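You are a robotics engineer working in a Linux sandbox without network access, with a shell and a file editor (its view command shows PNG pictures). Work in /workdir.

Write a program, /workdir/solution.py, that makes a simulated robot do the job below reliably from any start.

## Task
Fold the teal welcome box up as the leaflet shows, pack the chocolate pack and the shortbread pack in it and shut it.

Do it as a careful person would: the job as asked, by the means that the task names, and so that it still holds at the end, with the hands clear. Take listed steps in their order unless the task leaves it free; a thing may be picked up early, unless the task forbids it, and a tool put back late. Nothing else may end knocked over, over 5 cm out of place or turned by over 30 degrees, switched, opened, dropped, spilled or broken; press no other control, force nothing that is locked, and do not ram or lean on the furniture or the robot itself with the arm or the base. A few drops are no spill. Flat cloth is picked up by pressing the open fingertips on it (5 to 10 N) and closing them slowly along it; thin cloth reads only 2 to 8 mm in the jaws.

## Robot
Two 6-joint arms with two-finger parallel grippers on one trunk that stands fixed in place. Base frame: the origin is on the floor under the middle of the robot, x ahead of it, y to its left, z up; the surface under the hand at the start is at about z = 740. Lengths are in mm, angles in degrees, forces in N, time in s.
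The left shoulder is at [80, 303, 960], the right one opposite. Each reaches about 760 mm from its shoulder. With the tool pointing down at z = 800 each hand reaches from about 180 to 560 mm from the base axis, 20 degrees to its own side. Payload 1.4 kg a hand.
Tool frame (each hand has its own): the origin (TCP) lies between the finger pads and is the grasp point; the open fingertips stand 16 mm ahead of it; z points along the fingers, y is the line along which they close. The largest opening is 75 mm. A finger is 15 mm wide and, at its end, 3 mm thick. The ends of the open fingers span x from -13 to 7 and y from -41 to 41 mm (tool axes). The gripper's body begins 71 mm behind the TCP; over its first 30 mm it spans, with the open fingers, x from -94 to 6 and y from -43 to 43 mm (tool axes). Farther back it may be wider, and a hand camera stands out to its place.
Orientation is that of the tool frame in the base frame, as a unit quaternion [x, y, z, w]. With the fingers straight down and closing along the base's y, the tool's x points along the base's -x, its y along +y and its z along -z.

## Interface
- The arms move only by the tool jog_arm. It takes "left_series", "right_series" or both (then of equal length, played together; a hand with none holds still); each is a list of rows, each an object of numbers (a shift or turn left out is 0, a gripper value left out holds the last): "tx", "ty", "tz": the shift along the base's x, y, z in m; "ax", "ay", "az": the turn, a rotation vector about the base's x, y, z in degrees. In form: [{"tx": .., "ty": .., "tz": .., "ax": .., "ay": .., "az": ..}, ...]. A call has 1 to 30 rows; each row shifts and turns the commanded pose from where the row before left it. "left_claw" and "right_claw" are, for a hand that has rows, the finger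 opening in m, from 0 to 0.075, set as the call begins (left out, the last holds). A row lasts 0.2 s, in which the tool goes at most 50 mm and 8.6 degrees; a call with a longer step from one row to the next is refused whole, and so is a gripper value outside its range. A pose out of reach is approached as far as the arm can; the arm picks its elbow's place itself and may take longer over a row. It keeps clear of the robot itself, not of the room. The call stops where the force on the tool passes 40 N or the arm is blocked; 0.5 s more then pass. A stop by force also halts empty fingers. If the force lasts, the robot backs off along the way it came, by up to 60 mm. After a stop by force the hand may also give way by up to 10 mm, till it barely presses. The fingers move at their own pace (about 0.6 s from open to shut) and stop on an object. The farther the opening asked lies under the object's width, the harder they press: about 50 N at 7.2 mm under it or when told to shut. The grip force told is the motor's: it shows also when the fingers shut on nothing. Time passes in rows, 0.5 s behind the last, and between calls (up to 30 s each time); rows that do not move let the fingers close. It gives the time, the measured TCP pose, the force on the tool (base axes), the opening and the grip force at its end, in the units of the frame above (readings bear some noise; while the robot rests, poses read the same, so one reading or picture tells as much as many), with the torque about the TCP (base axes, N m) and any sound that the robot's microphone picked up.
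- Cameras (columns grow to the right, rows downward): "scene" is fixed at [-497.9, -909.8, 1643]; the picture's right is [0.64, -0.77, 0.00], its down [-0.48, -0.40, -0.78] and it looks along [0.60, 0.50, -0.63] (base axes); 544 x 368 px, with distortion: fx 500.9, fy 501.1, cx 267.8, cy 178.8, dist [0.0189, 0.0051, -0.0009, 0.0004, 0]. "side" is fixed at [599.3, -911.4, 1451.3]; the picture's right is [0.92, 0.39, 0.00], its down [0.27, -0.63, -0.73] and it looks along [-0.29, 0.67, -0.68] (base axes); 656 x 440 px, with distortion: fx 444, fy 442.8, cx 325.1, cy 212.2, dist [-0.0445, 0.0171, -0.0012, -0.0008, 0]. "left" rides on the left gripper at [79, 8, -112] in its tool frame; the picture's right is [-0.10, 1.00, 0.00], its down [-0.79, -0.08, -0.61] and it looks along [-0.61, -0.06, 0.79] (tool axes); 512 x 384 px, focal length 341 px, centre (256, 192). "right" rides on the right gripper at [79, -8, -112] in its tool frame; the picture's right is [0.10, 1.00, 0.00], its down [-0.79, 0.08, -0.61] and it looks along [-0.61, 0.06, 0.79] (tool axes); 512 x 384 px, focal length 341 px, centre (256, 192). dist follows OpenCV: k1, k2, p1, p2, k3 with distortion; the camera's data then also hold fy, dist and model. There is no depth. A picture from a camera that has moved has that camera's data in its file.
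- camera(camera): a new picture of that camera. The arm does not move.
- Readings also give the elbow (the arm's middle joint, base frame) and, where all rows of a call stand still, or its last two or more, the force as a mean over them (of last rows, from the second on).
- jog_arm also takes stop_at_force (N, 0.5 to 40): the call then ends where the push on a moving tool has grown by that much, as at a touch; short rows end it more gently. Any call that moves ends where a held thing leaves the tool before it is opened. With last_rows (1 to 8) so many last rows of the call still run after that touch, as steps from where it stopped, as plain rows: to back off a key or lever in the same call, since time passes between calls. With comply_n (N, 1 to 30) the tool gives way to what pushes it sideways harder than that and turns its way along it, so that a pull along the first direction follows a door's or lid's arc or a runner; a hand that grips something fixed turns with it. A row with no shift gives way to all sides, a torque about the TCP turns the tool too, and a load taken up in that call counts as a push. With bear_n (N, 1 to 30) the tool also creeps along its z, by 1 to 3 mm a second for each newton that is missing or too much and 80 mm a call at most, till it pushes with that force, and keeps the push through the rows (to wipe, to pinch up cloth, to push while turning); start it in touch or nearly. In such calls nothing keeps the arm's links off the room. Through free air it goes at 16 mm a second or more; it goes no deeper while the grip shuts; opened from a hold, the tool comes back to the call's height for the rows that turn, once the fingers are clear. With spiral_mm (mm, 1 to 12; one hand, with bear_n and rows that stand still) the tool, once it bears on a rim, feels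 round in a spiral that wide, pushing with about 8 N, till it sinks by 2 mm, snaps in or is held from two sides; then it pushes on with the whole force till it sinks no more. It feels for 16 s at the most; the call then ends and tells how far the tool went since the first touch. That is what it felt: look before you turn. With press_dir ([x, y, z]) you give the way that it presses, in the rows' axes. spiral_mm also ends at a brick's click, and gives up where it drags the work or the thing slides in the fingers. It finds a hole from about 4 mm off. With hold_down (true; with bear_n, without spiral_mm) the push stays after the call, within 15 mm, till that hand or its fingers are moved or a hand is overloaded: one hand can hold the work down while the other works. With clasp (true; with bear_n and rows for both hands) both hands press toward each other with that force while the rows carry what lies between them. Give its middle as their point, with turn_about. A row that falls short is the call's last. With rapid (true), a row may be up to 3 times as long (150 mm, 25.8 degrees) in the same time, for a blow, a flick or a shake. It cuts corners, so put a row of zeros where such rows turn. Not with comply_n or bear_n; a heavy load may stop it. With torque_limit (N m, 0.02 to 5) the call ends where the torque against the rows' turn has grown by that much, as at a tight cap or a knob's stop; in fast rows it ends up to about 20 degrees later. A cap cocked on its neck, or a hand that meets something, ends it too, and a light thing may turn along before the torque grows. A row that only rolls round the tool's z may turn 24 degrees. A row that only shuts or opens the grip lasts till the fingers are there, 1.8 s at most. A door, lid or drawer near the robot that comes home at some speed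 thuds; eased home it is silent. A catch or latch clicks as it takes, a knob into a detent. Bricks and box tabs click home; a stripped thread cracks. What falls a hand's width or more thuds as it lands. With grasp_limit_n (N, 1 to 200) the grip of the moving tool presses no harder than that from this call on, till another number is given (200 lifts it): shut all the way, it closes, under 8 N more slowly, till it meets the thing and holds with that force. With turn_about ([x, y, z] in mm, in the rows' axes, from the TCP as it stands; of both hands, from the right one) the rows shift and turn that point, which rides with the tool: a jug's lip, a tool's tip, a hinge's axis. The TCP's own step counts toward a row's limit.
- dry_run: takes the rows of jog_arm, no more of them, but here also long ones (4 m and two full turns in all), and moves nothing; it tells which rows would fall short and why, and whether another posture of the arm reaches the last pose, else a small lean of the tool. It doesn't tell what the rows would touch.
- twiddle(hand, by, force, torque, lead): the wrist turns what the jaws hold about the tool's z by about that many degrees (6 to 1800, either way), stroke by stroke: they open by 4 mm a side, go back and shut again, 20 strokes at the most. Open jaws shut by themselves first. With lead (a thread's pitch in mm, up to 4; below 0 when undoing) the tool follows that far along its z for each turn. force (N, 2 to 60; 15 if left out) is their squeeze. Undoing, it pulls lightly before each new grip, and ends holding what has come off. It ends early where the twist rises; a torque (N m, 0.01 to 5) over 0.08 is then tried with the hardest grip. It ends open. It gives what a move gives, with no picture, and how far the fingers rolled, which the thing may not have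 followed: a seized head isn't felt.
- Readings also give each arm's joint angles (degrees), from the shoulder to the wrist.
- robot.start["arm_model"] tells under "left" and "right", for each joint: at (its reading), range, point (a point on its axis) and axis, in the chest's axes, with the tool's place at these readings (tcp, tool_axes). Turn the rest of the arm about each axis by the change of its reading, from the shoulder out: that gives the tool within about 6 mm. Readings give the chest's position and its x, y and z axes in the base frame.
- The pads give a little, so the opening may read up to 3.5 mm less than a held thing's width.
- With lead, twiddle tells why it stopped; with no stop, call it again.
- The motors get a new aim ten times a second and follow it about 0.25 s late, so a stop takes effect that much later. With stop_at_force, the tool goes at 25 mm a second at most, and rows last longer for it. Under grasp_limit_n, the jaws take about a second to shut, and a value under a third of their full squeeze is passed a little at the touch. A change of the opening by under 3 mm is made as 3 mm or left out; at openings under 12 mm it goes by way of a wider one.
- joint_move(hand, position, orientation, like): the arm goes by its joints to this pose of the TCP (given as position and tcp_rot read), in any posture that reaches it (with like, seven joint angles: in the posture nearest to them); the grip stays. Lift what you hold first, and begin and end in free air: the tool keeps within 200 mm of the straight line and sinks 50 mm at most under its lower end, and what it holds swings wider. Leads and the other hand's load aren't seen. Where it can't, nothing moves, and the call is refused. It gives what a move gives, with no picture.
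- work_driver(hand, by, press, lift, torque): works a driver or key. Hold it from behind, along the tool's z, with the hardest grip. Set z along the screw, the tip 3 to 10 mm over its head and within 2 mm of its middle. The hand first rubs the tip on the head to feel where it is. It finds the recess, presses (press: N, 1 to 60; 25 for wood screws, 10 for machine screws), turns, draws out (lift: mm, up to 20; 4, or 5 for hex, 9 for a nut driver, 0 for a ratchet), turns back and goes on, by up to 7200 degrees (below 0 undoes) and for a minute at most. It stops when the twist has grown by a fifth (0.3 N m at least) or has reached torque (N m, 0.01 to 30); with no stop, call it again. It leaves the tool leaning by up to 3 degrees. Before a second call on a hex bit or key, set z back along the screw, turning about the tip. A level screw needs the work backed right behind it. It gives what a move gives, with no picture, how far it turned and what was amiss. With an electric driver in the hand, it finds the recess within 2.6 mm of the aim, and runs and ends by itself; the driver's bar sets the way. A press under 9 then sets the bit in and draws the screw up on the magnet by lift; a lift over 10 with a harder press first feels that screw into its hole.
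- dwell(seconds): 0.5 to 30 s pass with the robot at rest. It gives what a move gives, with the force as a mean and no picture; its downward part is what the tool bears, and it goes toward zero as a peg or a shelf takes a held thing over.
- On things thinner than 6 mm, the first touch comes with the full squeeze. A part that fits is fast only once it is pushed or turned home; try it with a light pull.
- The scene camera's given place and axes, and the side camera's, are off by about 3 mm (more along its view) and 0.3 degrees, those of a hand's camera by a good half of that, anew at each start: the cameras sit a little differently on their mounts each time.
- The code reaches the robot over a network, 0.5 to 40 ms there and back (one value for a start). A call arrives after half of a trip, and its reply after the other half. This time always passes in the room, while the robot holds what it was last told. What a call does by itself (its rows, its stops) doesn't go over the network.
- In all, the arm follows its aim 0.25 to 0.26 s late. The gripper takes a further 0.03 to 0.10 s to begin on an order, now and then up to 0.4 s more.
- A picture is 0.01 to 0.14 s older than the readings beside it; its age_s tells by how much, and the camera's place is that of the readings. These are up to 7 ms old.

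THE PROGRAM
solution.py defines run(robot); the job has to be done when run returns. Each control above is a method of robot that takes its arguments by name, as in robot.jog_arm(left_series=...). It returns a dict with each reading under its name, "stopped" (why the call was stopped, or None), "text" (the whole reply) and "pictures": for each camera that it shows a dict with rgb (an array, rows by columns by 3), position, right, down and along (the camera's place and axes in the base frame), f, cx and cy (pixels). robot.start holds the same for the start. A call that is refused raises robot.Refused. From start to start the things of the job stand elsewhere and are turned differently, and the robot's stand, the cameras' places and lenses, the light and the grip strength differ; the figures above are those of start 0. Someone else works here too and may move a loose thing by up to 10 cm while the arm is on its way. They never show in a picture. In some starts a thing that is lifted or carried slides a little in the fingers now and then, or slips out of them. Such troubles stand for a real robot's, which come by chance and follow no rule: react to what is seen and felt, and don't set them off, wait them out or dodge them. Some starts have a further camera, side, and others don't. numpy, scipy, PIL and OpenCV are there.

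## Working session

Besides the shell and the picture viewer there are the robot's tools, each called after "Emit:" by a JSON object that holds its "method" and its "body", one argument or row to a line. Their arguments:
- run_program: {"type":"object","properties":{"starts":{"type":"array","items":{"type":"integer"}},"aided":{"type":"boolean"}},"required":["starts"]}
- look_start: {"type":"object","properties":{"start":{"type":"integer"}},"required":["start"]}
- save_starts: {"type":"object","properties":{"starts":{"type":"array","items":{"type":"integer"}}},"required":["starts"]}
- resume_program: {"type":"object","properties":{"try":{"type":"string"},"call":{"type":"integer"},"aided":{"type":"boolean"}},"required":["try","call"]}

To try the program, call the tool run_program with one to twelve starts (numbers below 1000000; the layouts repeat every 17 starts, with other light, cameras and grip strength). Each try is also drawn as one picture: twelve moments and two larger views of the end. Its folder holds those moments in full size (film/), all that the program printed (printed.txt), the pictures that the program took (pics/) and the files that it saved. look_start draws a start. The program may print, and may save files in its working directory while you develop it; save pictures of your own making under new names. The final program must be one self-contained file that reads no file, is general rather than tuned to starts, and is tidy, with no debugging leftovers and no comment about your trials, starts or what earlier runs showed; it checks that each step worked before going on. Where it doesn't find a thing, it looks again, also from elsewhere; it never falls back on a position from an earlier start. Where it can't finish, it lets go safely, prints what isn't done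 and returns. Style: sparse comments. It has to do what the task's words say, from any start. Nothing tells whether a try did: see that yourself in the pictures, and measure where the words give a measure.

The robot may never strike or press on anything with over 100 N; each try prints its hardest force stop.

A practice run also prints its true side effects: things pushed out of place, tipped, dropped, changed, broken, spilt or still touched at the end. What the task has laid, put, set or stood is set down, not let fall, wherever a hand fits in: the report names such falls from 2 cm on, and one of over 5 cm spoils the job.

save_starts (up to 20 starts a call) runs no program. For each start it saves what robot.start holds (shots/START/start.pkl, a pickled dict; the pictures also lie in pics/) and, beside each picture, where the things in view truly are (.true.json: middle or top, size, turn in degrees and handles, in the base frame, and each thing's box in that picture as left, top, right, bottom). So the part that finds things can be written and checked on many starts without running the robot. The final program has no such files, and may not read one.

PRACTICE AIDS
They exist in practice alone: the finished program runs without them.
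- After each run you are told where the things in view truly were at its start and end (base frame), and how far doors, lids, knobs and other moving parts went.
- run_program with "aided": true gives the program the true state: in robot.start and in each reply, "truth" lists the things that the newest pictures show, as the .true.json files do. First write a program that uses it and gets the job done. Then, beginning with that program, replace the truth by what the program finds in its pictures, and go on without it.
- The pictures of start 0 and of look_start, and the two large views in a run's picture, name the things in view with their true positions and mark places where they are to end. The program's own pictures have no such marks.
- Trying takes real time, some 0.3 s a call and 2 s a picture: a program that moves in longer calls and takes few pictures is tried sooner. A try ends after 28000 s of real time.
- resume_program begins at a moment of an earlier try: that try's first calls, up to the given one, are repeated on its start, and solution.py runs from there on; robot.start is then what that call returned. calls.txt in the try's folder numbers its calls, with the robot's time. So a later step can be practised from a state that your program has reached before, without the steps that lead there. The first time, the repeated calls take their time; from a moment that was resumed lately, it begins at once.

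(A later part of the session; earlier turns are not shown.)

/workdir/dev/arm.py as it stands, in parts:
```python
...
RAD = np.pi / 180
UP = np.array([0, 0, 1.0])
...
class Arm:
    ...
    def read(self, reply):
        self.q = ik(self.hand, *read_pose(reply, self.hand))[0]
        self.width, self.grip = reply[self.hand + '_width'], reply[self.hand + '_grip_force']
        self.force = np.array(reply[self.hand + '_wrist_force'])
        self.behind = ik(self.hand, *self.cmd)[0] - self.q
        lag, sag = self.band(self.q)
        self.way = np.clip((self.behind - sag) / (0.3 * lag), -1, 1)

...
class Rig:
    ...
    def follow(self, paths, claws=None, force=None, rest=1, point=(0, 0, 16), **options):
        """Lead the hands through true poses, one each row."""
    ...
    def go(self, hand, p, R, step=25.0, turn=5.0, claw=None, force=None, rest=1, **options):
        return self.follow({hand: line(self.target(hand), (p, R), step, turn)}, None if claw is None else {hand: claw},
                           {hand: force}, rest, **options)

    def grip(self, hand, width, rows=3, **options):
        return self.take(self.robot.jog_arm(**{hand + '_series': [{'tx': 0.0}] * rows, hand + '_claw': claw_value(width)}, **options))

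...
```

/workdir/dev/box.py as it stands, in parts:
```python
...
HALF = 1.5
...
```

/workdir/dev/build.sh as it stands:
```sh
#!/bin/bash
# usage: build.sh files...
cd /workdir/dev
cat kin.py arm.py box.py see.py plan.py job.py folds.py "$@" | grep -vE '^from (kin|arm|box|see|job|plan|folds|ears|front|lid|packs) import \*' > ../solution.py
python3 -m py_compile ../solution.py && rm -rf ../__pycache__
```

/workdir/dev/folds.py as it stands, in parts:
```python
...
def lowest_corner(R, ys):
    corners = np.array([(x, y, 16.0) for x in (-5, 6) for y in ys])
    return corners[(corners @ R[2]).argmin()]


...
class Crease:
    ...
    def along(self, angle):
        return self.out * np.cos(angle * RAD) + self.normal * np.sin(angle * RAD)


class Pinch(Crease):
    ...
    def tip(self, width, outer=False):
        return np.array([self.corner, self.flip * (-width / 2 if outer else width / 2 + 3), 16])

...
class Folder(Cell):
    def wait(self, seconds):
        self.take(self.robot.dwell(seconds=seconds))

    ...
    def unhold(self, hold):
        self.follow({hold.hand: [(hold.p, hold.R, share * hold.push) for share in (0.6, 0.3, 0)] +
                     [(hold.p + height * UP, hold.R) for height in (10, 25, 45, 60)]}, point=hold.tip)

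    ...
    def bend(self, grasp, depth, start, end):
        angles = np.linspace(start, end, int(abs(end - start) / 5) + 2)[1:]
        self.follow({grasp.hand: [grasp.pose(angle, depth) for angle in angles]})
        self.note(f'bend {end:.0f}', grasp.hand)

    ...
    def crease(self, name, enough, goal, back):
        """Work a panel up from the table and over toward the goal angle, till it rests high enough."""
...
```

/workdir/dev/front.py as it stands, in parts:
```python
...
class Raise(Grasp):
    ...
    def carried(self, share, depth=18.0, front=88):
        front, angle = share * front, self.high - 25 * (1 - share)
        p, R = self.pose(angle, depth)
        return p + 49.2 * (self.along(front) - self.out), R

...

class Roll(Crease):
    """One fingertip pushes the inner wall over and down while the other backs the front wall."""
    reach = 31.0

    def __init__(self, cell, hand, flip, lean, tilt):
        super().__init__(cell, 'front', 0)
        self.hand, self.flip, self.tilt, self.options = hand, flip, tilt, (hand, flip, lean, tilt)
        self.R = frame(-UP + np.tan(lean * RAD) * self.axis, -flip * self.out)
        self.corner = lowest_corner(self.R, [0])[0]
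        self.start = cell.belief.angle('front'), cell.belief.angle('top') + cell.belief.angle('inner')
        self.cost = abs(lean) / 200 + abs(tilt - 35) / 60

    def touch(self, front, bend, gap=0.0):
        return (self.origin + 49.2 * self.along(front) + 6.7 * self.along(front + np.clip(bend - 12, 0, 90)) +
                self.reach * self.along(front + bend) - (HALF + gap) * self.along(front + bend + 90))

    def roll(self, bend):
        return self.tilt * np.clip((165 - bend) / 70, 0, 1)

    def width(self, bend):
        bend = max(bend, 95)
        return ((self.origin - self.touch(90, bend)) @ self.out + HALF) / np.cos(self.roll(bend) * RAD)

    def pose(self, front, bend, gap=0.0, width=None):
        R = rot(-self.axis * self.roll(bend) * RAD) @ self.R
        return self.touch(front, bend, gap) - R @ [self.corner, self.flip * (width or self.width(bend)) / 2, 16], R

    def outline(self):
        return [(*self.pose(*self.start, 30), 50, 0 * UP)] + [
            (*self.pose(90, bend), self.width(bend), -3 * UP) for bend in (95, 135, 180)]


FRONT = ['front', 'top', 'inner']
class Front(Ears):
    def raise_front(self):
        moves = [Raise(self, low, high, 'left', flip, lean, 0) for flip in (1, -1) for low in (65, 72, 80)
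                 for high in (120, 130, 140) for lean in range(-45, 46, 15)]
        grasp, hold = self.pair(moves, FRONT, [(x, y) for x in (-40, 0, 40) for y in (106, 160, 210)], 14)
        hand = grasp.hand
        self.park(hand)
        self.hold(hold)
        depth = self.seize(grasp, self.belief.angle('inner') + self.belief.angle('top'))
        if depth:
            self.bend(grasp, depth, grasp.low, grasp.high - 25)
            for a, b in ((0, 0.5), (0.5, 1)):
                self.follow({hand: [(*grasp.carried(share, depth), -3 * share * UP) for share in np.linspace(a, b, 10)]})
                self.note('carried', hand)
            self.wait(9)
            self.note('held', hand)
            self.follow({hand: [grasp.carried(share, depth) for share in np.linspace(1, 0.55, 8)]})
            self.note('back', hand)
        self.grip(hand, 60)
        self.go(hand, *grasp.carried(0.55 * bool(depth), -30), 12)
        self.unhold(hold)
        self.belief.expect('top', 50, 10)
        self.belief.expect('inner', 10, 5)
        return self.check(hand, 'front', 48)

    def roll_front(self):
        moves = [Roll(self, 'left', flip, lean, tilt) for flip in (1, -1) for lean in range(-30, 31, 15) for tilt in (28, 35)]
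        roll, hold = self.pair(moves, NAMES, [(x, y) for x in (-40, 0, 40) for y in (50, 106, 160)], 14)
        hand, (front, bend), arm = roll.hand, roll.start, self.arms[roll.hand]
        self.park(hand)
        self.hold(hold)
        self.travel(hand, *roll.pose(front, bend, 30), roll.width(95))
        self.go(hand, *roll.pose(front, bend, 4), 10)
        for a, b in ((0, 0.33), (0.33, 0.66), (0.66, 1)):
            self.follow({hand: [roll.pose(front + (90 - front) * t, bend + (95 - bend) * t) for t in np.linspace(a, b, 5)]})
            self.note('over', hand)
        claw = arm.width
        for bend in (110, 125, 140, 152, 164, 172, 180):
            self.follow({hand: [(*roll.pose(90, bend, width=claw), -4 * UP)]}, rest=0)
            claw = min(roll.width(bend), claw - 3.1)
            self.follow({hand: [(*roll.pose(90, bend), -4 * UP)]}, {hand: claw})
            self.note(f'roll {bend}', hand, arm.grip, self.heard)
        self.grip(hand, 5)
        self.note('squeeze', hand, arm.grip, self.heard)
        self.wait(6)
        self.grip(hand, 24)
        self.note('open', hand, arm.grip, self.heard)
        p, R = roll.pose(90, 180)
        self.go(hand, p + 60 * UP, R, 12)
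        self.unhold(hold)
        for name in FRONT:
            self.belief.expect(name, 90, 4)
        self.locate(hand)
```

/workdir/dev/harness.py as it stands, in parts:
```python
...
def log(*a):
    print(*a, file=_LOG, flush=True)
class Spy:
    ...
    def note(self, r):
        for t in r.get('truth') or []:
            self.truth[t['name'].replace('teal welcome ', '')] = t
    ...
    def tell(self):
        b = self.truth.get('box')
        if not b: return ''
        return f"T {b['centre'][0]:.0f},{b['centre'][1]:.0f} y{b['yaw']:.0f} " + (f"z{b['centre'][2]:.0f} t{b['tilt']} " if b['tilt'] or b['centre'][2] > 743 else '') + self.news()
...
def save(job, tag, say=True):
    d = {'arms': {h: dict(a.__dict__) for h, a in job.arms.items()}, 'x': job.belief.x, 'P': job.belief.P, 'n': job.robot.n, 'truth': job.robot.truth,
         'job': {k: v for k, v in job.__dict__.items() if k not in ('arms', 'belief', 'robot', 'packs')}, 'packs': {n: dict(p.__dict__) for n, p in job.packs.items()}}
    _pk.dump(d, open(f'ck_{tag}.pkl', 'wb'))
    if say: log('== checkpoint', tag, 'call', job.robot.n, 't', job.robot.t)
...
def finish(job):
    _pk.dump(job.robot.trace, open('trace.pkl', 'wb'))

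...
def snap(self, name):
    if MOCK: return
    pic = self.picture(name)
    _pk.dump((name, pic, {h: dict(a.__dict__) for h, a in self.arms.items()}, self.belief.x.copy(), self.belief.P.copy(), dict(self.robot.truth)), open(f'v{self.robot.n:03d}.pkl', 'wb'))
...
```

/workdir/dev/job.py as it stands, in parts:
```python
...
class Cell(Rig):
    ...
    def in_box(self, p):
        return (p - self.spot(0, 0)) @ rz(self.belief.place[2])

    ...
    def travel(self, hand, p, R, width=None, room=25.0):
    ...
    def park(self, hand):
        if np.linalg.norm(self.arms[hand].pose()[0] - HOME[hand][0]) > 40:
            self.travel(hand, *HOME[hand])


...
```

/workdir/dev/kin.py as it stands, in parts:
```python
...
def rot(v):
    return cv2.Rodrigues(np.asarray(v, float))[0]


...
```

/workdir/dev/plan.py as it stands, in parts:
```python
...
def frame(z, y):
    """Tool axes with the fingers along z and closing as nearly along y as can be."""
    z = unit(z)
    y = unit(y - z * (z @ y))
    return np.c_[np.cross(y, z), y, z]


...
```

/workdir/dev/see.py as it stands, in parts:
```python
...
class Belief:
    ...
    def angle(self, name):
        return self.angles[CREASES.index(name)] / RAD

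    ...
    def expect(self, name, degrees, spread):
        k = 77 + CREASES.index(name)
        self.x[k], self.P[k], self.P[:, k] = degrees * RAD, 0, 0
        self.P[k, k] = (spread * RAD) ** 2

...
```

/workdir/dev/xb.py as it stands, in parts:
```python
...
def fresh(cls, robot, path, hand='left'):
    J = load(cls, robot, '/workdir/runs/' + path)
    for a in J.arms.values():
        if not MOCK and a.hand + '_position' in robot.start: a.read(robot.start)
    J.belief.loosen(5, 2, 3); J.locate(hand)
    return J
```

View /workdir/start0/pics/000_scene.png

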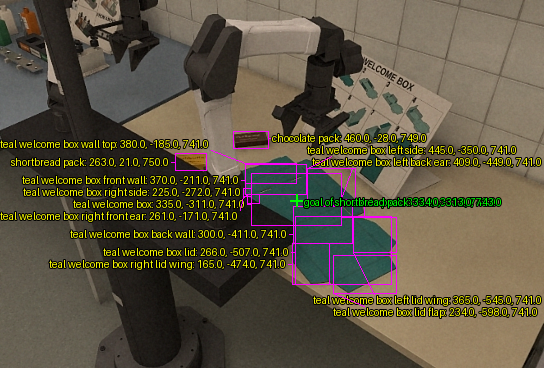

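View /workdir/runs/048_start10/film.png

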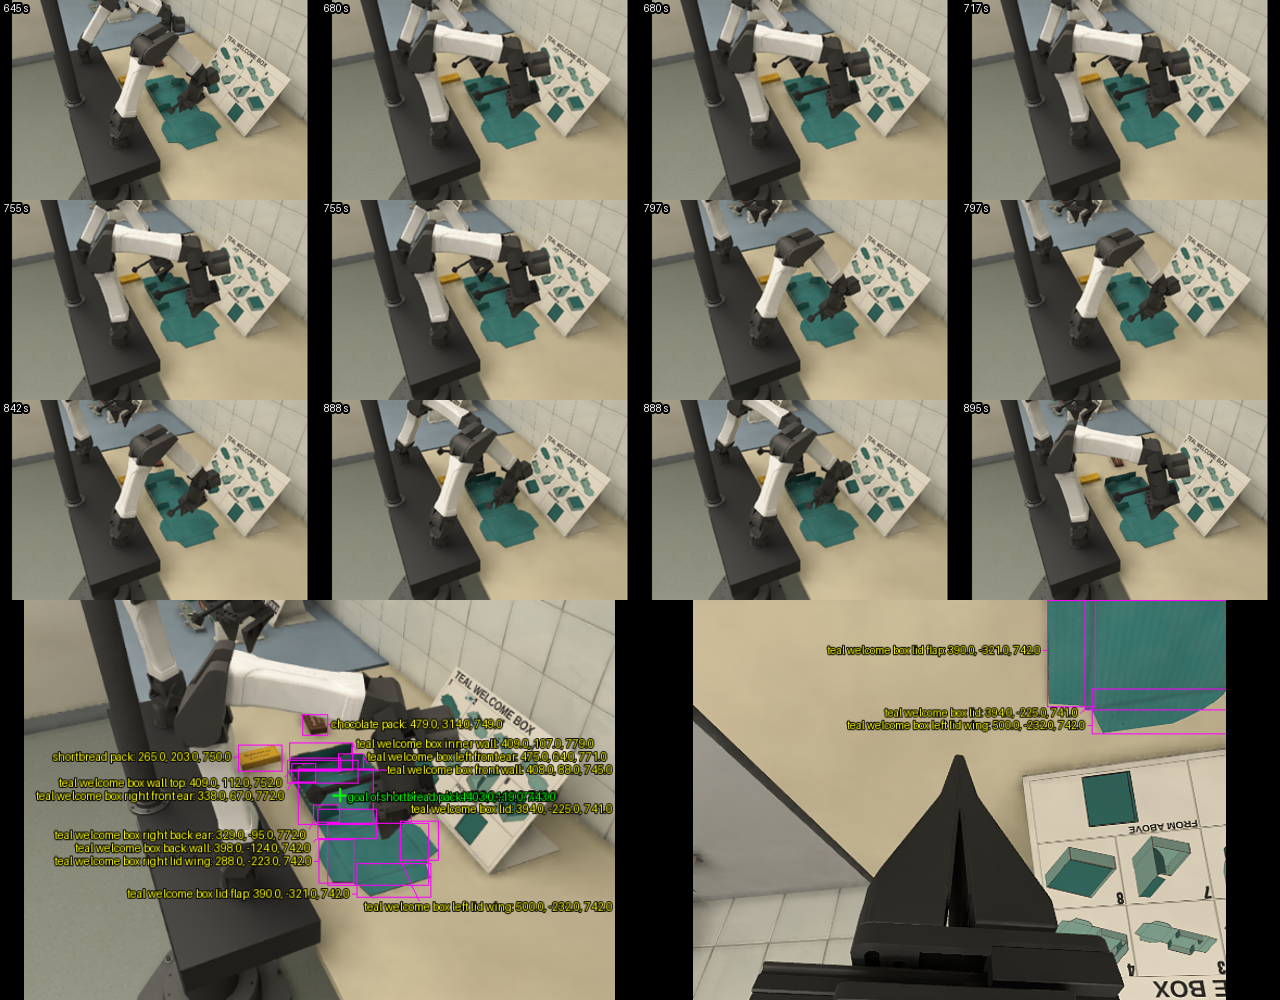

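```bash
cd /workdir/dev; python3 - <<'E'
s=open('front.py').read()
s=s.replace("""        front, angle = share * front, self.high - 25 * (1 - share)
""","""        front, angle = share * front, self.high * share + (self.low + 12) * (1 - share)
""")
s=s.replace("for high in (120, 130, 140) for lean","for high in (102, 110, 118) for lean")
s=s.replace("[(x, y) for x in (-40, 0, 40) for y in (106, 160, 210)], 14)","[(x, y) for x in (-30, 0, 30) for y in (-25, 0, 20)], 16)")
s=s.replace("self.bend(grasp, depth, grasp.low, grasp.high - 25)","self.bend(grasp, depth, grasp.low, grasp.low + 12)")
s=s.replace("""            for a, b in ((0, 0.5), (0.5, 1)):
                self.follow({hand: [(*grasp.carried(share, depth), -3 * share * UP) for share in np.linspace(a, b, 10)]})""","""            for a, b in ((0, 0.33), (0.33, 0.66), (0.66, 1)):
                self.follow({hand: [(*grasp.carried(share, depth), 3 * grasp.along(88 * share + 90)) for share in np.linspace(a, b, 7)]})""")
s=s.replace("self.belief.expect('top', 50, 10)","self.belief.expect('top', 30, 12)")
open('front.py','w').write(s)
E
cat > x14.py <<'E'
def run(robot):
    J = fresh(Front, robot, '048_start10/ck_pried.pkl'); robot = J.robot
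    try:
        J.raise_front(); save(J, 'raised')
        if J.belief.angle('front') > 30: J.roll_front()
        J.park('left'); J.park('right'); save(J, 'all')
    except Trouble as e: log(e)
    finally: finish(J)
E
./build.sh ears.py front.py harness.py xb.py x14.py; python3 mock.py; grep pair /tmp/mock/log.txt
```

```text
mock calls 51 sim 74 real 13
418 pair  ('left', -1, 15, 0, 65, 102) 1 ('right', 30, 20, 60, 40, 180) 0.37 T 403,-17 y178 side+=77 side-=81 fear+=83 fear-=77 bear+=84 bear-=79 top=16
437 pair  ('left', -1, 0, 35) 1 ('right', 40, 160, 60, 20, 180) 1.0 T 403,-17 y178 
```

Emit:
{"method": "resume_program", "body": {
  "try": "048_start10",
  "call": 417,
  "aided": true
}}

```text
start 10: the program ran to its end; ended at 901 s after 54 calls; force stops 0; side effects: none; picture: runs/049_start10/film.png
truly, at the start (base frame, mm): teal welcome box middle [354.0, -43.0, 741.0], turned 177.0 degrees; chocolate pack middle [479.0, 314.0, 749.0], turned 81.0 degrees; teal welcome box inside top [354.0, -45.0, 743.0], turned 177.0 degrees; shortbread pack middle [265.0, 203.0, 750.0], turned 0.0 degrees; teal welcome box right side middle [238.0, -37.0, 741.0], turned to 0.0 degrees (shut 90.0, open 0.0); teal welcome box inner wall middle [363.0, 118.0, 741.0], turned to 0.0 degrees (shut 90.0, open 0.0); teal welcome box right front ear middle [244.0, 70.0, 741.0], turned to -0.0 degrees (shut 90.0, open 0.0); teal welcome box wall top middle [362.0, 91.0, 741.0], turned to -0.0 degrees (shut 90.0, open 0.0); teal welcome box right back ear middle [232.0, -142.0, 741.0], turned to 0.0 degrees (shut 90.0, open 0.0); teal welcome box front wall middle [360.0, 63.0, 741.0], turned to -0.0 degrees (shut 90.0, open 0.0); teal welcome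 box back wall middle [348.0, -150.0, 741.0], turned to -0.0 degrees (shut 90.0, open 0.0); teal welcome box left side middle [470.0, -50.0, 741.0], turned to 0.0 degrees (shut 90.0, open 0.0); teal welcome box right lid wing middle [237.0, -248.0, 741.0], turned to 0.0 degrees (shut 90.0, open 0.0); teal welcome box left front ear middle [476.0, 57.0, 741.0], turned to -0.0 degrees (shut 90.0, open 0.0); teal welcome box left back ear middle [464.0, -155.0, 741.0], turned to 0.0 degrees (shut 90.0, open 0.0); teal welcome box lid middle [342.0, -250.0, 741.0], turned to 0.0 degrees (shut 90.0, open 0.0)
truly, at the end (base frame, mm): teal welcome box middle [386.0, -90.0, 741.0], turned -178.0 degrees; chocolate pack middle [479.0, 314.0, 749.0], turned 81.0 degrees; teal welcome box inside top [386.0, -92.0, 743.0], turned -178.0 degrees; shortbread pack middle [265.0, 203.0, 750.0], turned 0.0 degrees; teal welcome box right lid wing middle [289.0, -305.0, 742.0], turned to 0.2 degrees (shut 90.0, open 0.0); teal welcome box lid flap middle [399.0, -394.0, 742.0], turned to 0.2 degrees (shut 90.0, open 0.0); teal welcome box lid middle [395.0, -297.0, 742.0], turned to -0.0 degrees (shut 90.0, open 0.0); teal welcome box right back ear middle [321.0, -174.0, 770.0], turned to 83.8 degrees (shut 90.0, open 0.0); teal welcome box back wall middle [391.0, -196.0, 742.0], turned to 0.0 degrees (shut 90.0, open 0.0); teal welcome box left lid wing middle [501.0, -296.0, 742.0], turned to 0.1 degrees (shut 90.0, open 0.0); teal welcome box left back ear middle [458.0, -171.0, 769.0], turned to 78.6 degrees (shut 90.0, open 0.0); teal welcome box right side middle [291.0, -94.0, 766.0], turned to 80.5 degrees (shut 90.0, open 0.0); teal welcome box inner wall middle [382.0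, 14.0, 810.0], turned to 12.5 degrees (shut 90.0, open 0.0); teal welcome box left side middle [481.0, -86.0, 766.0], turned to 82.1 degrees (shut 90.0, open 0.0); teal welcome box wall top middle [381.0, 21.0, 784.0], turned to 42.6 degrees (shut 90.0, open 0.0); teal welcome box right front ear middle [316.0, -11.0, 770.0], turned to 82.9 degrees (shut 90.0, open 0.0)
truly, parts that move: teal welcome box right side turns from 90 (shut) to 0 (open) degrees: 0 at the start, 0 to 87.3 on the way, 80.5 at the end; teal welcome box inner wall turns from 90 (shut) to 0 (open) degrees: 0 at the start, -1.5 to 29.5 on the way, 12.5 at the end; teal welcome box right front ear turns from 90 (shut) to 0 (open) degrees: -0 at the start, -0 to 108.7 on the way, 82.9 at the end; teal welcome box wall top turns from 90 (shut) to 0 (open) degrees: -0 at the start, -0 to 74.6 on the way, 42.6 at the end; teal welcome box right back ear turns from 90 (shut) to 0 (open) degrees: 0 at the start, 0 to 84.2 on the way, 83.8 at the end; teal welcome box front wall turns from 90 (shut) to 0 (open) degrees: -0 at the start, -0.4 to 93.1 on the way, 52.1 at the end; teal welcome box back wall turns from 90 (shut) to 0 (open) degrees: -0 at the start, -1.1 to 0.3 on the way, 0 at the end; teal welcome box left side turns from 90 (shut) to 0 (open) degrees: 0 at the start, 0 to 87 on the way, 82.1 at the end
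```

```bash
cd /workdir/dev; ./L 170 80 's/ T \([0-9]*,-*[0-9]*\) y/ \1 y/; s/; the commanded.*//' | grep -vE '^look| nip'
```

```text
049_start10
419 pair  ('left', -1, 30, 0, 65, 102) 1 ('right', 30, 20, 60, 40, 180) 0.44 403,-17 y178 
426 down tip [  -6.4 -161.6   16.3] w 59.6 [ 1.1  1.4 -1.7] 12.3 403,-17 y178 
428 shut tip [  -7.6 -152.3   42.3] w 1.8 57.9 403,-17 y178 front=4 top=42 inner=17
429 bend 77 tip [  -7.7 -142.8   47.3] w 1.8 403,-17 y178 top=54
430 carried tip [  -8.5 -129.4   71.3] w 1.8 403,-17 y178 front=30 top=43 inner=11
431 carried tip [  -8.  -102.3   91. ] w 1.8 403,-17 y178 side-=78 fear-=82 front=63 top=25 inner=4
432 carried tip [ -7.7 -77.7  94.8] w 1.8 403,-17 y178 fear+=87 fear-=87 front=82 top=19 inner=1
433 held tip [ -7.5 -76.9  95.1] w 1.8 403,-17 y178 
434 back tip [  -7.3 -113.7   85.2] w 1.8 403,-17 y178 fear+=83 fear-=78 front=52 top=31 inner=7
   seen front 46 true 46 in 2 ck 439
== checkpoint raised call 439 t 846.6
439 pair  ('left', -1, 0, 35) 1 ('right', 40, 160, 60, 20, 180) 1.0 402,-17 y178 
446 over tip [   5.7 -117.    63.1] w 48.0 402,-17 y178 fear-=82 front=66 top=29
447 over tip [  4.2 -87.9  61.8] w 48.0 402,-17 y178 fear+=88 fear-=88 front=84 top=34 inner=7
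448 over tip [  4.7 -67.8  48.5] w 48.0 402,-17 y178 side+=79 fear+=106 fear-=106 front=93 top=49 inner=14
450 roll 110 tip [  4.8 -65.9  46.7] w 43.3 0.5  402,-17 y178 side-=81 fear+=108 fear-=107 top=55 inner=18
452 roll 125 tip [  4.8 -63.8  46.5] w 36.5 0.9  402,-17 y178 side+=82 side-=83 top=60 inner=20
454 roll 140 tip [  5.1 -64.2  46.7] w 31.7 6.9  402,-17 y178 top=63 inner=23
456 roll 152 tip [  4.6 -67.   46.4] w 26.0 9.7  402,-17 y178 side+=86 side-=86 front=91 inner=30
458 roll 164 tip [  4.2 -68.   48. ] w 18.5 3.9  403,-17 y178 top=67 inner=25
460 roll 172 tip [  4.1 -68.9  48. ] w 15.2 5.9  403,-17 y178 fear+=106 fear-=105 top=69 inner=23
462 roll 180 tip [  4.3 -70.1  47.8] w 11.4 6.6  403,-17 y178 top=72 inner=20
463 squeeze tip [  4.1 -71.   48. ] w 5.5 5.0  403,-18 y178 fear+=104 fear-=101 top=74 inner=16
465 open tip [  3.8 -75.7  47.6] w 24.4 0.0  403,-18 y178 side+=87 fear-=99 inner=20
== checkpoint all call 471 t 900.6
```

```bash
cd /workdir/dev; ./L 170 8 's/; the commanded.*//'; tail -12 ../runs/049_start10/calls.txt | cut -c1-150; ls ../runs/049_start10/pics ../runs/049_start10/film; cat sheet.py
```

```text
049_start10
456 roll 152 tip [  4.6 -67.   46.4] w 26.0 9.7  T 402,-17 y178 side+=86 side-=86 front=91 inner=30
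458 roll 164 tip [  4.2 -68.   48. ] w 18.5 3.9  T 403,-17 y178 top=67 inner=25
460 roll 172 tip [  4.1 -68.9  48. ] w 15.2 5.9  T 403,-17 y178 fear+=106 fear-=105 top=69 inner=23
462 roll 180 tip [  4.3 -70.1  47.8] w 11.4 6.6  T 403,-17 y178 top=72 inner=20
463 squeeze tip [  4.1 -71.   48. ] w 5.5 5.0  T 403,-18 y178 fear+=104 fear-=101 top=74 inner=16
465 open tip [  3.8 -75.7  47.6] w 24.4 0.0  T 403,-18 y178 side+=87 fear-=99 inner=20
look 469 left 0.73 [384.4 -79.7] 182.4 err side+-4 fear--6 top+47 inner+78 | T 386,-90 y-178 side+=80 side-=82 fear+=83 fear-=83 front=52 top=43 inner=12
== checkpoint all call 471 t 900.6
460 876.6 s jog_arm
461 877.3 s jog_arm
462 878.3 s jog_arm
463 879.6 s jog_arm
464 886.1 s dwell
465 887.4 s jog_arm
466 889.2 s jog_arm
467 891.3 s jog_arm
468 893.8 s jog_arm
469 893.9 s camera
470 898.0 s jog_arm
471 900.6 s jog_arm
../runs/049_start10/film:
00_645s.png
01_680s.png
02_680s.png
03_717s.png
04_755s.png
05_755s.png
06_804s.png
07_804s.png
08_847s.png
09_891s.png
10_891s.png
11_901s.png

../runs/049_start10/pics:
470_left.json
470_left.png
472_left.json
472_left.png
494_left.json
494_left.png
525_left.json
525_left.png
# contact sheet of saved looks: sheet.py run/vNNN ...
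import sys,pickle,glob,numpy as np,cv2
ims=[]
for a in sys.argv[1:]:
    r,n=a.split('/'); f=glob.glob('/workdir/runs/%s*/v%03d.pkl'%(r,int(n)))[0]
    im=pickle.load(open(f,'rb'))[1]['rgb'][...,::-1].copy(); im=cv2.resize(im,(512,384)); cv2.putText(im,a,(4,14),0,.5,(0,0,255),1); ims.append(im)
while len(ims)%2: ims.append(ims[0]*0)
cv2.imwrite('/tmp/s.png',np.vstack([np.hstack(ims[k:k+2]) for k in range(0,len(ims),2)]))
```

View /workdir/runs/049_start10/film.png

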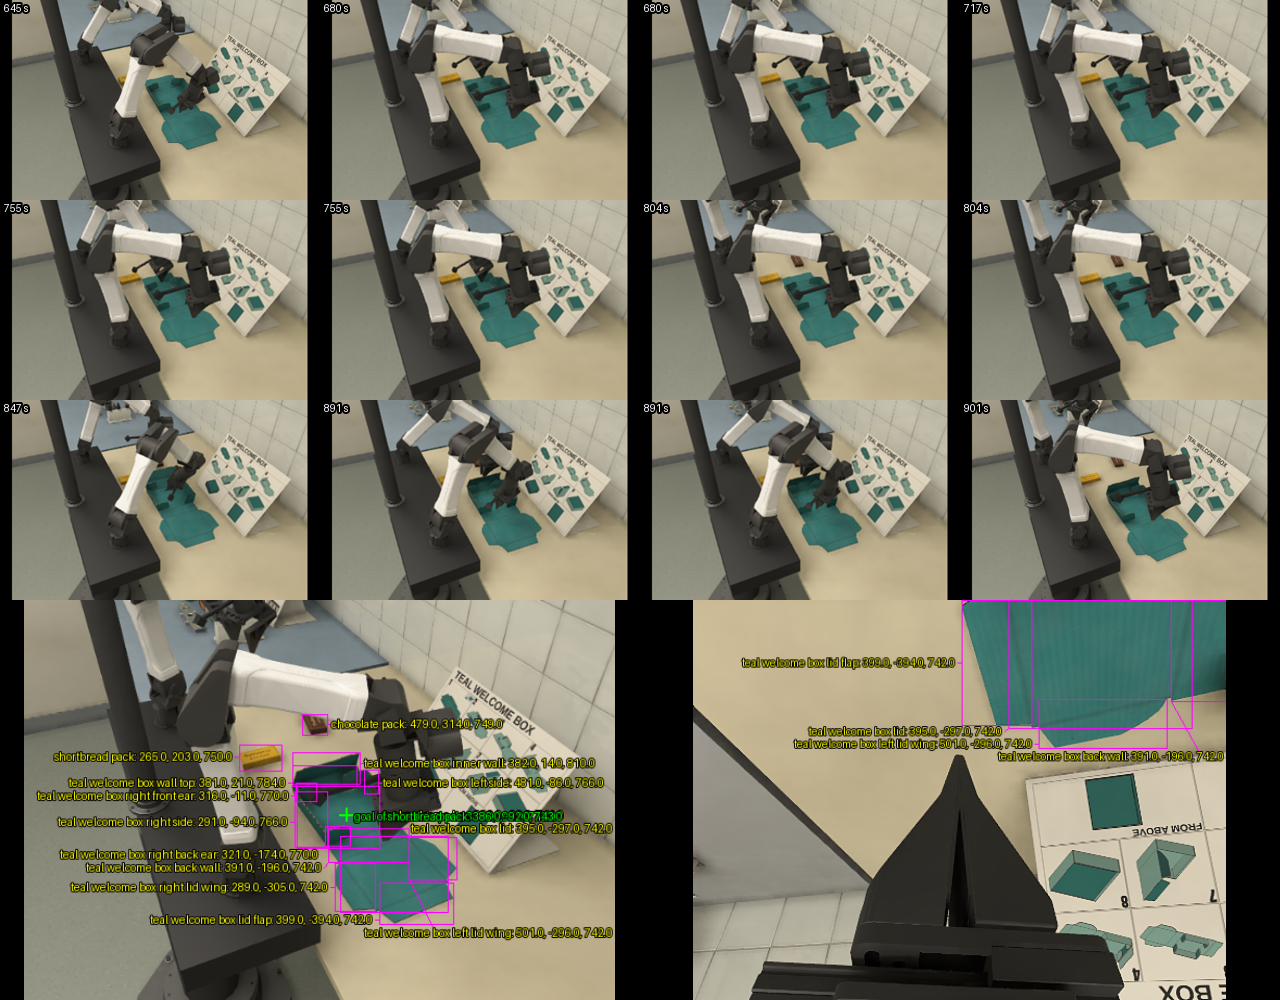

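```bash
cd /workdir/dev; python3 - <<'E'
s=open('front.py').read()
a=s.index("class Roll"); b=s.index("FRONT = ")
s=s[:a]+'''class Roll(Crease):
    """One fingertip pushes the inner wall over and down; then the other backs the front wall and the jaws close."""
    reach, wide = 36.0, 60.0

    def __init__(self, cell, hand, flip, lean, tilt):
        super().__init__(cell, 'front', 0)
        self.hand, self.flip, self.tilt, self.options = hand, flip, tilt, (hand, flip, lean, tilt)
        self.R = frame(-UP + np.tan(lean * RAD) * self.axis, -flip * self.out)
        self.tip = np.array([lowest_corner(self.R, [0])[0], flip * self.wide / 2, 16])
        self.start = cell.belief.angle('front'), cell.belief.angle('top') + cell.belief.angle('inner')
        self.cost = abs(lean) / 200 + abs(tilt - 30) / 60

    def touch(self, front, bend, gap=0.0):
        return (self.origin + 49.2 * self.along(front) + 6.7 * self.along(front + np.clip(bend - 12, 0, 90)) +
                self.reach * self.along(front + bend) - (HALF + gap) * self.along(front + bend + 90))

    def pose(self, front, bend, gap=0.0):
        R = rot(-self.axis * self.tilt * np.clip((125 - bend) / 65, 0, 1) * RAD) @ self.R
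        return self.touch(front, bend, gap) - R @ self.tip, R

    def clamp(self, width, height=19.0):
        """The outer finger flat on the front wall."""
        return self.origin + HALF * self.out + height * UP - self.R @ [self.tip[0], -self.flip * width / 2, 16], self.R

    def outline(self):
        return [(*self.pose(*self.start, 30), self.wide, 0 * UP), (*self.clamp(12), 12, -3 * UP)] + [
            (*self.pose(90, bend), self.wide, -12 * UP) for bend in (60, 95, 140)]


'''+s[b:]
a=s.index("        self.travel(hand, *roll.pose(front, bend, 30)")
s=s[:a]+'''        self.travel(hand, *roll.pose(front, bend, 30), roll.wide)
        self.go(hand, *roll.pose(front, bend, 4), 10)
        self.follow({hand: [roll.pose(front + (90 - front) * t, bend + (55 - bend) * t) for t in np.linspace(0, 1, 10)]})
        self.note('over', hand)
        force = 2.0
        for bend in (68, 80, 92, 104, 116, 128, 140):
            way = roll.along(bend + 180)
            for _ in range(7):
                self.follow({hand: [(*roll.pose(90, bend), force * way)]}, point=roll.tip)
                p, R = arm.pose()
                short = (roll.touch(90, bend) - p - R @ roll.tip) @ way
                self.note(f'roll {bend}', None, self.in_box(p + R @ roll.tip), f'f {force:.1f} short {short:.0f}', self.heard)
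                force = np.clip(force + np.clip(short / 5, -3, 2.5), 0, 18)
                if short < 5:
                    break
        for width in (48, 36, 28, 21, 15, 10):
            self.follow({hand: [(*roll.clamp(width), -2 * UP)]}, {hand: width})
            self.note(f'clamp {width}', hand, arm.grip, self.heard)
        self.grip(hand, 4)
        self.note('squeeze', hand, arm.grip, self.heard)
        self.wait(4)
        self.grip(hand, 24)
        self.note('open', hand, arm.grip, self.heard)
        self.go(hand, *roll.clamp(12, 125), 12)
        self.unhold(hold)
        self.note('off', hand)
        self.park(hand)
        for name in FRONT:
            self.belief.expect(name, 90, 4)
'''
open('front.py','w').write(s)
E
cat > x14.py <<'E'
def run(robot):
    J = fresh(Front, robot, '049_start10/ck_raised.pkl'); robot = J.robot
    try:
        J.roll_front()
        J.park('left'); J.park('right'); J.snap('scene'); log(robot.tell()); save(J, 'all')
    except Trouble as e: log(e)
    finally: finish(J)
E
./build.sh ears.py front.py harness.py xb.py x14.py; python3 mock.py; grep pair /tmp/mock/log.txt
```

```text
mock calls 28 sim 32 real 3
440 pair  ('left', -1, 0, 28) 1 ('right', 40, 160, 60, 20, 180) 1.0 T 402,-17 y178 side+=77 side-=78 fear+=83 fear-=78 bear+=84 bear-=79 front=46 top=26 inner=5
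```

Emit:
{"method": "resume_program", "body": {
  "try": "049_start10",
  "call": 439,
  "aided": true
}}

```text
start 10: the program ran to its end; ended at 899 s after 33 calls; force stops 0; side effects: gift front is still touched; gift roll is still touched; gift inner is still touched; picture: runs/050_start10/film.png
truly, at the start (base frame, mm): teal welcome box middle [354.0, -43.0, 741.0], turned 177.0 degrees; chocolate pack middle [479.0, 314.0, 749.0], turned 81.0 degrees; teal welcome box inside top [354.0, -45.0, 743.0], turned 177.0 degrees; shortbread pack middle [265.0, 203.0, 750.0], turned 0.0 degrees; teal welcome box right side middle [238.0, -37.0, 741.0], turned to 0.0 degrees (shut 90.0, open 0.0); teal welcome box inner wall middle [363.0, 118.0, 741.0], turned to 0.0 degrees (shut 90.0, open 0.0); teal welcome box right front ear middle [244.0, 70.0, 741.0], turned to -0.0 degrees (shut 90.0, open 0.0); teal welcome box wall top middle [362.0, 91.0, 741.0], turned to -0.0 degrees (shut 90.0, open 0.0); teal welcome box right back ear middle [232.0, -142.0, 741.0], turned to 0.0 degrees (shut 90.0, open 0.0); teal welcome box front wall middle [360.0, 63.0, 741.0], turned to -0.0 degrees (shut 90.0, open 0.0); teal welcome box back wall middle [348.0, -150.0, 741.0], turned to -0.0 degrees (shut 90.0, open 0.0); teal welcome box left side middle [470.0, -50.0, 741.0], turned to 0.0 degrees (shut 90.0, open 0.0); teal welcome box right lid wing middle [237.0, -248.0, 741.0], turned to 0.0 degrees (shut 90.0, open 0.0); teal welcome box left front ear middle [476.0, 57.0, 741.0], turned to -0.0 degrees (shut 90.0, open 0.0); teal welcome box left back ear middle [464.0, -155.0, 741.0], turned to 0.0 degrees (shut 90.0, open 0.0);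 teal welcome box lid middle [342.0, -250.0, 741.0], turned to 0.0 degrees (shut 90.0, open 0.0)
truly, at the end (base frame, mm): teal welcome box middle [335.0, 348.0, 934.0], turned -160.0 degrees; chocolate pack middle [479.0, 314.0, 749.0], turned 81.0 degrees; shortbread pack middle [265.0, 203.0, 750.0], turned 0.0 degrees; teal welcome box inner wall middle [301.0, 399.0, 996.0], turned to 125.5 degrees (shut 90.0, open 0.0); teal welcome box front wall middle [298.0, 419.0, 978.0], turned to 75.2 degrees (shut 90.0, open 0.0); teal welcome box wall top middle [292.0, 417.0, 1005.0], turned to -5.8 degrees (shut 90.0, open 0.0); teal welcome box right front ear middle [244.0, 390.0, 962.0], turned to 88.7 degrees (shut 90.0, open 0.0); teal welcome box left front ear middle [359.0, 431.0, 991.0], turned to 88.7 degrees (shut 90.0, open 0.0); teal welcome box right side middle [247.0, 310.0, 936.0], turned to 89.7 degrees (shut 90.0, open 0.0); teal welcome box left side middle [415.0, 370.0, 979.0], turned to 89.7 degrees (shut 90.0, open 0.0); teal welcome box right back ear middle [303.0, 247.0, 922.0], turned to 83.7 degrees (shut 90.0, open 0.0); teal welcome box left back ear middle [422.0, 287.0, 952.0], turned to 78.4 degrees (shut 90.0, open 0.0); teal welcome box back wall middle [375.0, 254.0, 907.0], turned to -3.8 degrees (shut 90.0, open 0.0); teal welcome box lid middle [413.0, 163.0, 885.0], turned to 7.3 degrees (shut 90.0, open 0.0); teal welcome box right lid wing middle [317.0, 125.0, 860.0], turned to 0.3 degrees (shut 90.0, open 0.0); teal welcome box left lid wing middle [511.0, 194.0, 910.0], turned to 0.1 degrees (shut 90.0, open 0.0)
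truly, parts that move: teal welcome box right side turns from 90 (shut) to 0 (open) degrees: 0 at the start, 0 to 89.7 on the way, 89.7 at the end; teal welcome box inner wall turns from 90 (shut) to 0 (open) degrees: 0 at the start, -0.5 to 125.5 on the way, 125.5 at the end; teal welcome box right front ear turns from 90 (shut) to 0 (open) degrees: -0 at the start, -0 to 105.2 on the way, 88.7 at the end; teal welcome box wall top turns from 90 (shut) to 0 (open) degrees: -0 at the start, -5.9 to 64.6 on the way, -5.8 at the end; teal welcome box right back ear turns from 90 (shut) to 0 (open) degrees: 0 at the start, 0 to 84 on the way, 83.7 at the end; teal welcome box front wall turns from 90 (shut) to 0 (open) degrees: -0 at the start, -0.1 to 92.5 on the way, 75.2 at the end; teal welcome box back wall turns from 90 (shut) to 0 (open) degrees: -0 at the start, -9.1 to 0.1 on the way, -3.8 at the end; teal welcome box left side turns from 90 (shut) to 0 (open) degrees: 0 at the start, 0 to 89.7 on the way, 89.7 at the end
```

```bash
cd /workdir/dev; ./L 170 80 's/ T \([0-9]*,-*[0-9]*\) y/ \1 y/; s/; the commanded.*//' | grep -vE '^look| nip'
```

```text
050_start10
441 pair  ('left', -1, 0, 28) 1 ('right', 40, 160, 60, 20, 180) 1.0 402,-17 y178 
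448 over tip [  4.9 -82.1  66. ] w 59.8 402,-17 y178 fear+=96 fear-=96 front=90 top=34 inner=8
449 roll 68  [  0.6 -46.8  71.9] f 2.0 short 4  402,-17 y178 side+=79 fear+=101 fear-=101 front=92 top=42 inner=12
450 roll 80  [  0.4 -43.7  66.5] f 2.8 short 6  402,-17 y178 side-=80 fear+=103 fear-=103 top=49 inner=15
451 roll 80  [  0.4 -43.   65.3] f 4.0 short 5  402,-17 y178 
452 roll 92  [  0.7 -41.7  61. ] f 4.9 short 9  402,-17 y178 side+=81 top=51 inner=20
453 roll 92  [  1.  -41.4  58.9] f 6.7 short 7  402,-17 y178 fear+=105 fear-=105 inner=23
454 roll 92  [  1.3 -41.1  56.5] f 8.0 short 4  402,-17 y178 side-=81 inner=27
455 roll 104  [  2.5 -42.8  46.2] f 8.9 short 2  402,-17 y178 side+=84 side-=84 fear+=102 fear-=100 top=49 inner=49
456 roll 116  [  1.7 -58.5  24.4] f 9.3 short -18  402,-17 y178 side+=87 side-=87 fear+=89 fear-=89 front=88 top=65 inner=82
457 roll 128  [  1.4 -59.1  24.1] f 6.3 short -13  402,-17 y178 
458 roll 140  [  0.7 -61.3  19.1] f 3.7 short -11  402,-17 y178 inner=93
459 clamp 48 tip [  4.  -62.2  21. ] w 48.4 1.3  402,-17 y178 front=84 top=48 inner=74
460 clamp 36 tip [  2.7 -63.8  20.4] w 41.6 47.4  402,-17 y178 z742 t1 front=87 top=0 inner=122 back=-2 lid=2
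461 clamp 28 tip [  2.8 -64.4  20.9] w 41.6 47.7  402,-17 y178 z742 t1 
462 clamp 21 tip [  2.6 -64.8  20.9] w 41.6 47.4  402,-17 y178 z742 t1 
463 clamp 15 tip [  2.6 -64.9  21. ] w 41.6 47.6  402,-17 y178 z743 t1 
464 clamp 10 tip [  2.7 -64.8  21.4] w 41.6 47.8  402,-17 y178 z743 t1 
465 squeeze tip [  2.7 -65.   21.3] w 41.6 47.3  402,-17 y178 z743 t1 
467 open tip [  2.6 -65.6  21. ] w 41.4 46.3  402,-17 y178 z743 t1 
469 off tip [  9.5 -77.8 122.8] w 41.6 397,1 y178 z821 t15 side+=90 side-=90 front=75 top=-6 inner=126 lid=7
T 335,348 y-160 z934 t20 
== checkpoint all call 472 t 899.5
```

```bash
cd /workdir/dev; python3 - <<'E'
s=open('front.py').read()
s=s.replace("reach, wide = 36.0, 60.0","reach, wide = 36.0, 54.0")
s=s.replace('''    def clamp(self, width, height=19.0):
        """The outer finger flat on the front wall."""
        return self.origin + HALF * self.out + height * UP - self.R @ [self.tip[0], -self.flip * width / 2, 16], self.R
''','''    def clamp(self, width, inside, height=18.0):
        """The inner fingertip so far inside the front wall's crease."""
        return self.origin - inside * self.out + height * UP - self.R @ [self.tip[0], self.flip * width / 2, 16], self.R
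''')
s=s.replace("(*self.clamp(12), 12, -3 * UP)","(*self.clamp(12, 10), 12, -3 * UP)")
a=s.index("        for width in (48, 36"); b=s.index("        self.unhold(hold)\n        self.note('off'")
s=s[:a]+'''        inside = (roll.origin - p - R @ roll.tip) @ roll.out
        for width in (47, 40, 33, 27, 21, 15, 10):
            inside = min(inside - 0.5, width - HALF)
            self.follow({hand: [(*roll.clamp(width, inside), -3 * UP)]}, {hand: width})
            self.note(f'clamp {width}', hand, arm.grip, self.heard)
        self.grip(hand, 5)
        self.note('squeeze', hand, arm.grip, self.heard)
        self.wait(4)
        self.grip(hand, arm.width + 14)
        self.note('open', hand, arm.grip, self.heard)
        self.go(hand, *roll.clamp(10, 8.5, 125), 12)
'''+s[b:]
open('front.py','w').write(s)
E
./build.sh ears.py front.py harness.py xb.py x14.py; python3 mock.py
```

```text
mock calls 29 sim 32 real 3
```

Emit:
{"method": "resume_program", "body": {
  "try": "049_start10",
  "call": 439,
  "aided": true
}}

```text
start 10: the program ran to its end; ended at 902 s after 36 calls; force stops 0; side effects: none; picture: runs/051_start10/film.png
truly, at the start (base frame, mm): teal welcome box middle [354.0, -43.0, 741.0], turned 177.0 degrees; chocolate pack middle [479.0, 314.0, 749.0], turned 81.0 degrees; teal welcome box inside top [354.0, -45.0, 743.0], turned 177.0 degrees; shortbread pack middle [265.0, 203.0, 750.0], turned 0.0 degrees; teal welcome box right side middle [238.0, -37.0, 741.0], turned to 0.0 degrees (shut 90.0, open 0.0); teal welcome box inner wall middle [363.0, 118.0, 741.0], turned to 0.0 degrees (shut 90.0, open 0.0); teal welcome box right front ear middle [244.0, 70.0, 741.0], turned to -0.0 degrees (shut 90.0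, open 0.0); teal welcome box wall top middle [362.0, 91.0, 741.0], turned to -0.0 degrees (shut 90.0, open 0.0); teal welcome box right back ear middle [232.0, -142.0, 741.0], turned to 0.0 degrees (shut 90.0, open 0.0); teal welcome box front wall middle [360.0, 63.0, 741.0], turned to -0.0 degrees (shut 90.0, open 0.0); teal welcome box back wall middle [348.0, -150.0, 741.0], turned to -0.0 degrees (shut 90.0, open 0.0); teal welcome box left side middle [470.0, -50.0, 741.0], turned to 0.0 degrees (shut 90.0, open 0.0); teal welcome box right lid wing middle [237.0, -248.0, 741.0], turned to 0.0 degrees (shut 90.0, open 0.0); teal welcome box left front ear middle [476.0, 57.0, 741.0], turned to -0.0 degrees (shut 90.0, open 0.0); teal welcome box left back ear middle [464.0, -155.0, 741.0], turned to 0.0 degrees (shut 90.0, open 0.0); teal welcome box lid middle [342.0, -250.0, 741.0], turned to 0.0 degrees (shut 90.0, open 0.0)
truly, at the end (base frame, mm): teal welcome box middle [405.0, -7.0, 741.0], turned 177.0 degrees; chocolate pack middle [479.0, 314.0, 749.0], turned 81.0 degrees; teal welcome box inside top [405.0, -9.0, 743.0], turned 177.0 degrees; shortbread pack middle [265.0, 203.0, 750.0], turned 0.0 degrees; teal welcome box lid flap middle [392.0, -311.0, 742.0], turned to 0.6 degrees (shut 90.0, open 0.0); teal welcome box right lid wing middle [290.0, -213.0, 742.0], turned to 0.3 degrees (shut 90.0, open 0.0); teal welcome box lid middle [396.0, -214.0, 742.0], turned to -0.0 degrees (shut 90.0, open 0.0); teal welcome box left lid wing middle [502.0, -222.0, 742.0], turned to 0.1 degrees (shut 90.0, open 0.0); teal welcome box wall top middle [410.0, 105.0, 784.0], turned to 32.2 degrees (shut 90.0, open 0.0); teal welcome box inner wall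 middle [409.0, 83.0, 797.0], turned to 71.5 degrees (shut 90.0, open 0.0); teal welcome box right back ear middle [333.0, -85.0, 770.0], turned to 83.7 degrees (shut 90.0, open 0.0); teal welcome box right front ear middle [342.0, 77.0, 770.0], turned to 83.1 degrees (shut 90.0, open 0.0); teal welcome box back wall middle [400.0, -113.0, 742.0], turned to 0.0 degrees (shut 90.0, open 0.0); teal welcome box front wall middle [409.0, 90.0, 761.0], turned to 52.3 degrees (shut 90.0, open 0.0); teal welcome box left back ear middle [469.0, -94.0, 769.0], turned to 78.5 degrees (shut 90.0, open 0.0); teal welcome box left front ear middle [475.0, 72.0, 770.0], turned to 81.6 degrees (shut 90.0, open 0.0)
truly, parts that move: teal welcome box right side turns from 90 (shut) to 0 (open) degrees: 0 at the start, 0 to 87.8 on the way, 80.6 at the end; teal welcome box inner wall turns from 90 (shut) to 0 (open) degrees: 0 at the start, 0 to 121.5 on the way, 71.5 at the end; teal welcome box right front ear turns from 90 (shut) to 0 (open) degrees: -0 at the start, -0 to 103.7 on the way, 83.1 at the end; teal welcome box wall top turns from 90 (shut) to 0 (open) degrees: -0 at the start, -0 to 58.2 on the way, 32.2 at the end; teal welcome box right back ear turns from 90 (shut) to 0 (open) degrees: 0 at the start, 0 to 84 on the way, 83.7 at the end; teal welcome box front wall turns from 90 (shut) to 0 (open) degrees: -0 at the start, -0 to 92.2 on the way, 52.3 at the end; teal welcome box back wall turns from 90 (shut) to 0 (open) degrees: -0 at the start, -0.5 to -0 on the way, 0 at the end; teal welcome box left side turns from 90 (shut) to 0 (open) degrees: 0 at the start, 0 to 87.8 on the way, 82.5 at the end
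```

```bash
cd /workdir/dev; ./L 170 80 's/ T \([0-9]*,-*[0-9]*\) y/ \1 y/; s/; the commanded.*//' | grep -vE '^look| nip'
```

```text
051_start10
441 pair  ('left', -1, 0, 28) 1 ('right', 40, 160, 60, 20, 180) 1.0 402,-17 y178 
448 over tip [  4.9 -80.4  67. ] w 53.9 402,-17 y178 fear+=95 fear-=95 front=90 top=34 inner=9
449 roll 68  [  0.2 -49.   73.5] f 2.0 short 6  402,-17 y178 fear+=99 fear-=99 front=92 top=36 inner=15
450 roll 68  [  0.3 -47.2  71.3] f 3.2 short 3  402,-17 y178 side+=79 top=43 inner=12
451 roll 80  [  0.3 -43.7  64.4] f 3.9 short 4  402,-17 y178 side-=80 fear+=103 fear-=103 top=50 inner=16
452 roll 92  [  0.1 -42.4  60.4] f 4.7 short 8  402,-17 y178 side+=81 inner=22
453 roll 92  [  0.4 -42.2  58.6] f 6.3 short 6  402,-17 y178 inner=24
454 roll 92  [  0.7 -42.1  56.8] f 7.6 short 5  402,-17 y178 top=52 inner=27
455 roll 104  [  1.9 -43.   48.1] f 8.5 short 4  402,-17 y178 side+=83 side-=83 top=48 inner=46
456 roll 116  [  1.3 -51.6  38. ] f 9.2 short -3  402,-17 y178 side+=85 fear+=90 fear-=89 front=86 top=56 inner=63
457 roll 128  [  1.9 -58.1  27. ] f 8.7 short -10  402,-17 y178 side-=86 front=88 top=54 inner=88
458 roll 140  [  1.6 -61.7  21.4] f 6.7 short -10  402,-17 y178 inner=99
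459 clamp 47 tip [  4.4 -83.2  16.7] w 47.5 1.1  402,-16 y178 inner=101
460 clamp 40 tip [  5.8 -79.8  16.9] w 39.6 0.5  402,-16 y178 
461 clamp 33 tip [  5.6 -75.4  18.7] w 32.8 1.7  402,-16 y178 top=52
462 clamp 27 tip [  6.3 -72.6  18.5] w 26.8 0.8  402,-16 y178 
463 clamp 21 tip [  6.2 -73.2  18.1] w 21.6 3.0  402,-16 y178 inner=107
   ! 464 jog_arm stopped in row 2 (left hand): the held thing left the tool
464 clamp 15 tip [  4.4 -75.5  18.6] w 14.1 3.8  402,-16 y178 side+=88 side-=88 front=90 inner=118
   ! 466 jog_arm stopped in row 2 (left hand): the held thing left the tool
466 clamp 10 tip [  5.1 -77.5  18.4] w 9.7 8.6  402,-16 y178 top=56 inner=121
467 squeeze tip [  5.1 -77.6  18.5] w 8.4 28.6  402,-16 y178 
469 open tip [  5.8 -76.6  18.5] w 22.4 0.2  402,-16 y178 top=52 inner=113
472 off tip [  6.5 -79.3 124.1] w 22.4 405,-7 y177 side+=81 side-=82 fear+=83 fear-=82 front=52 top=32 inner=72
T 405,-7 y177 
== checkpoint all call 475 t 902.4
```

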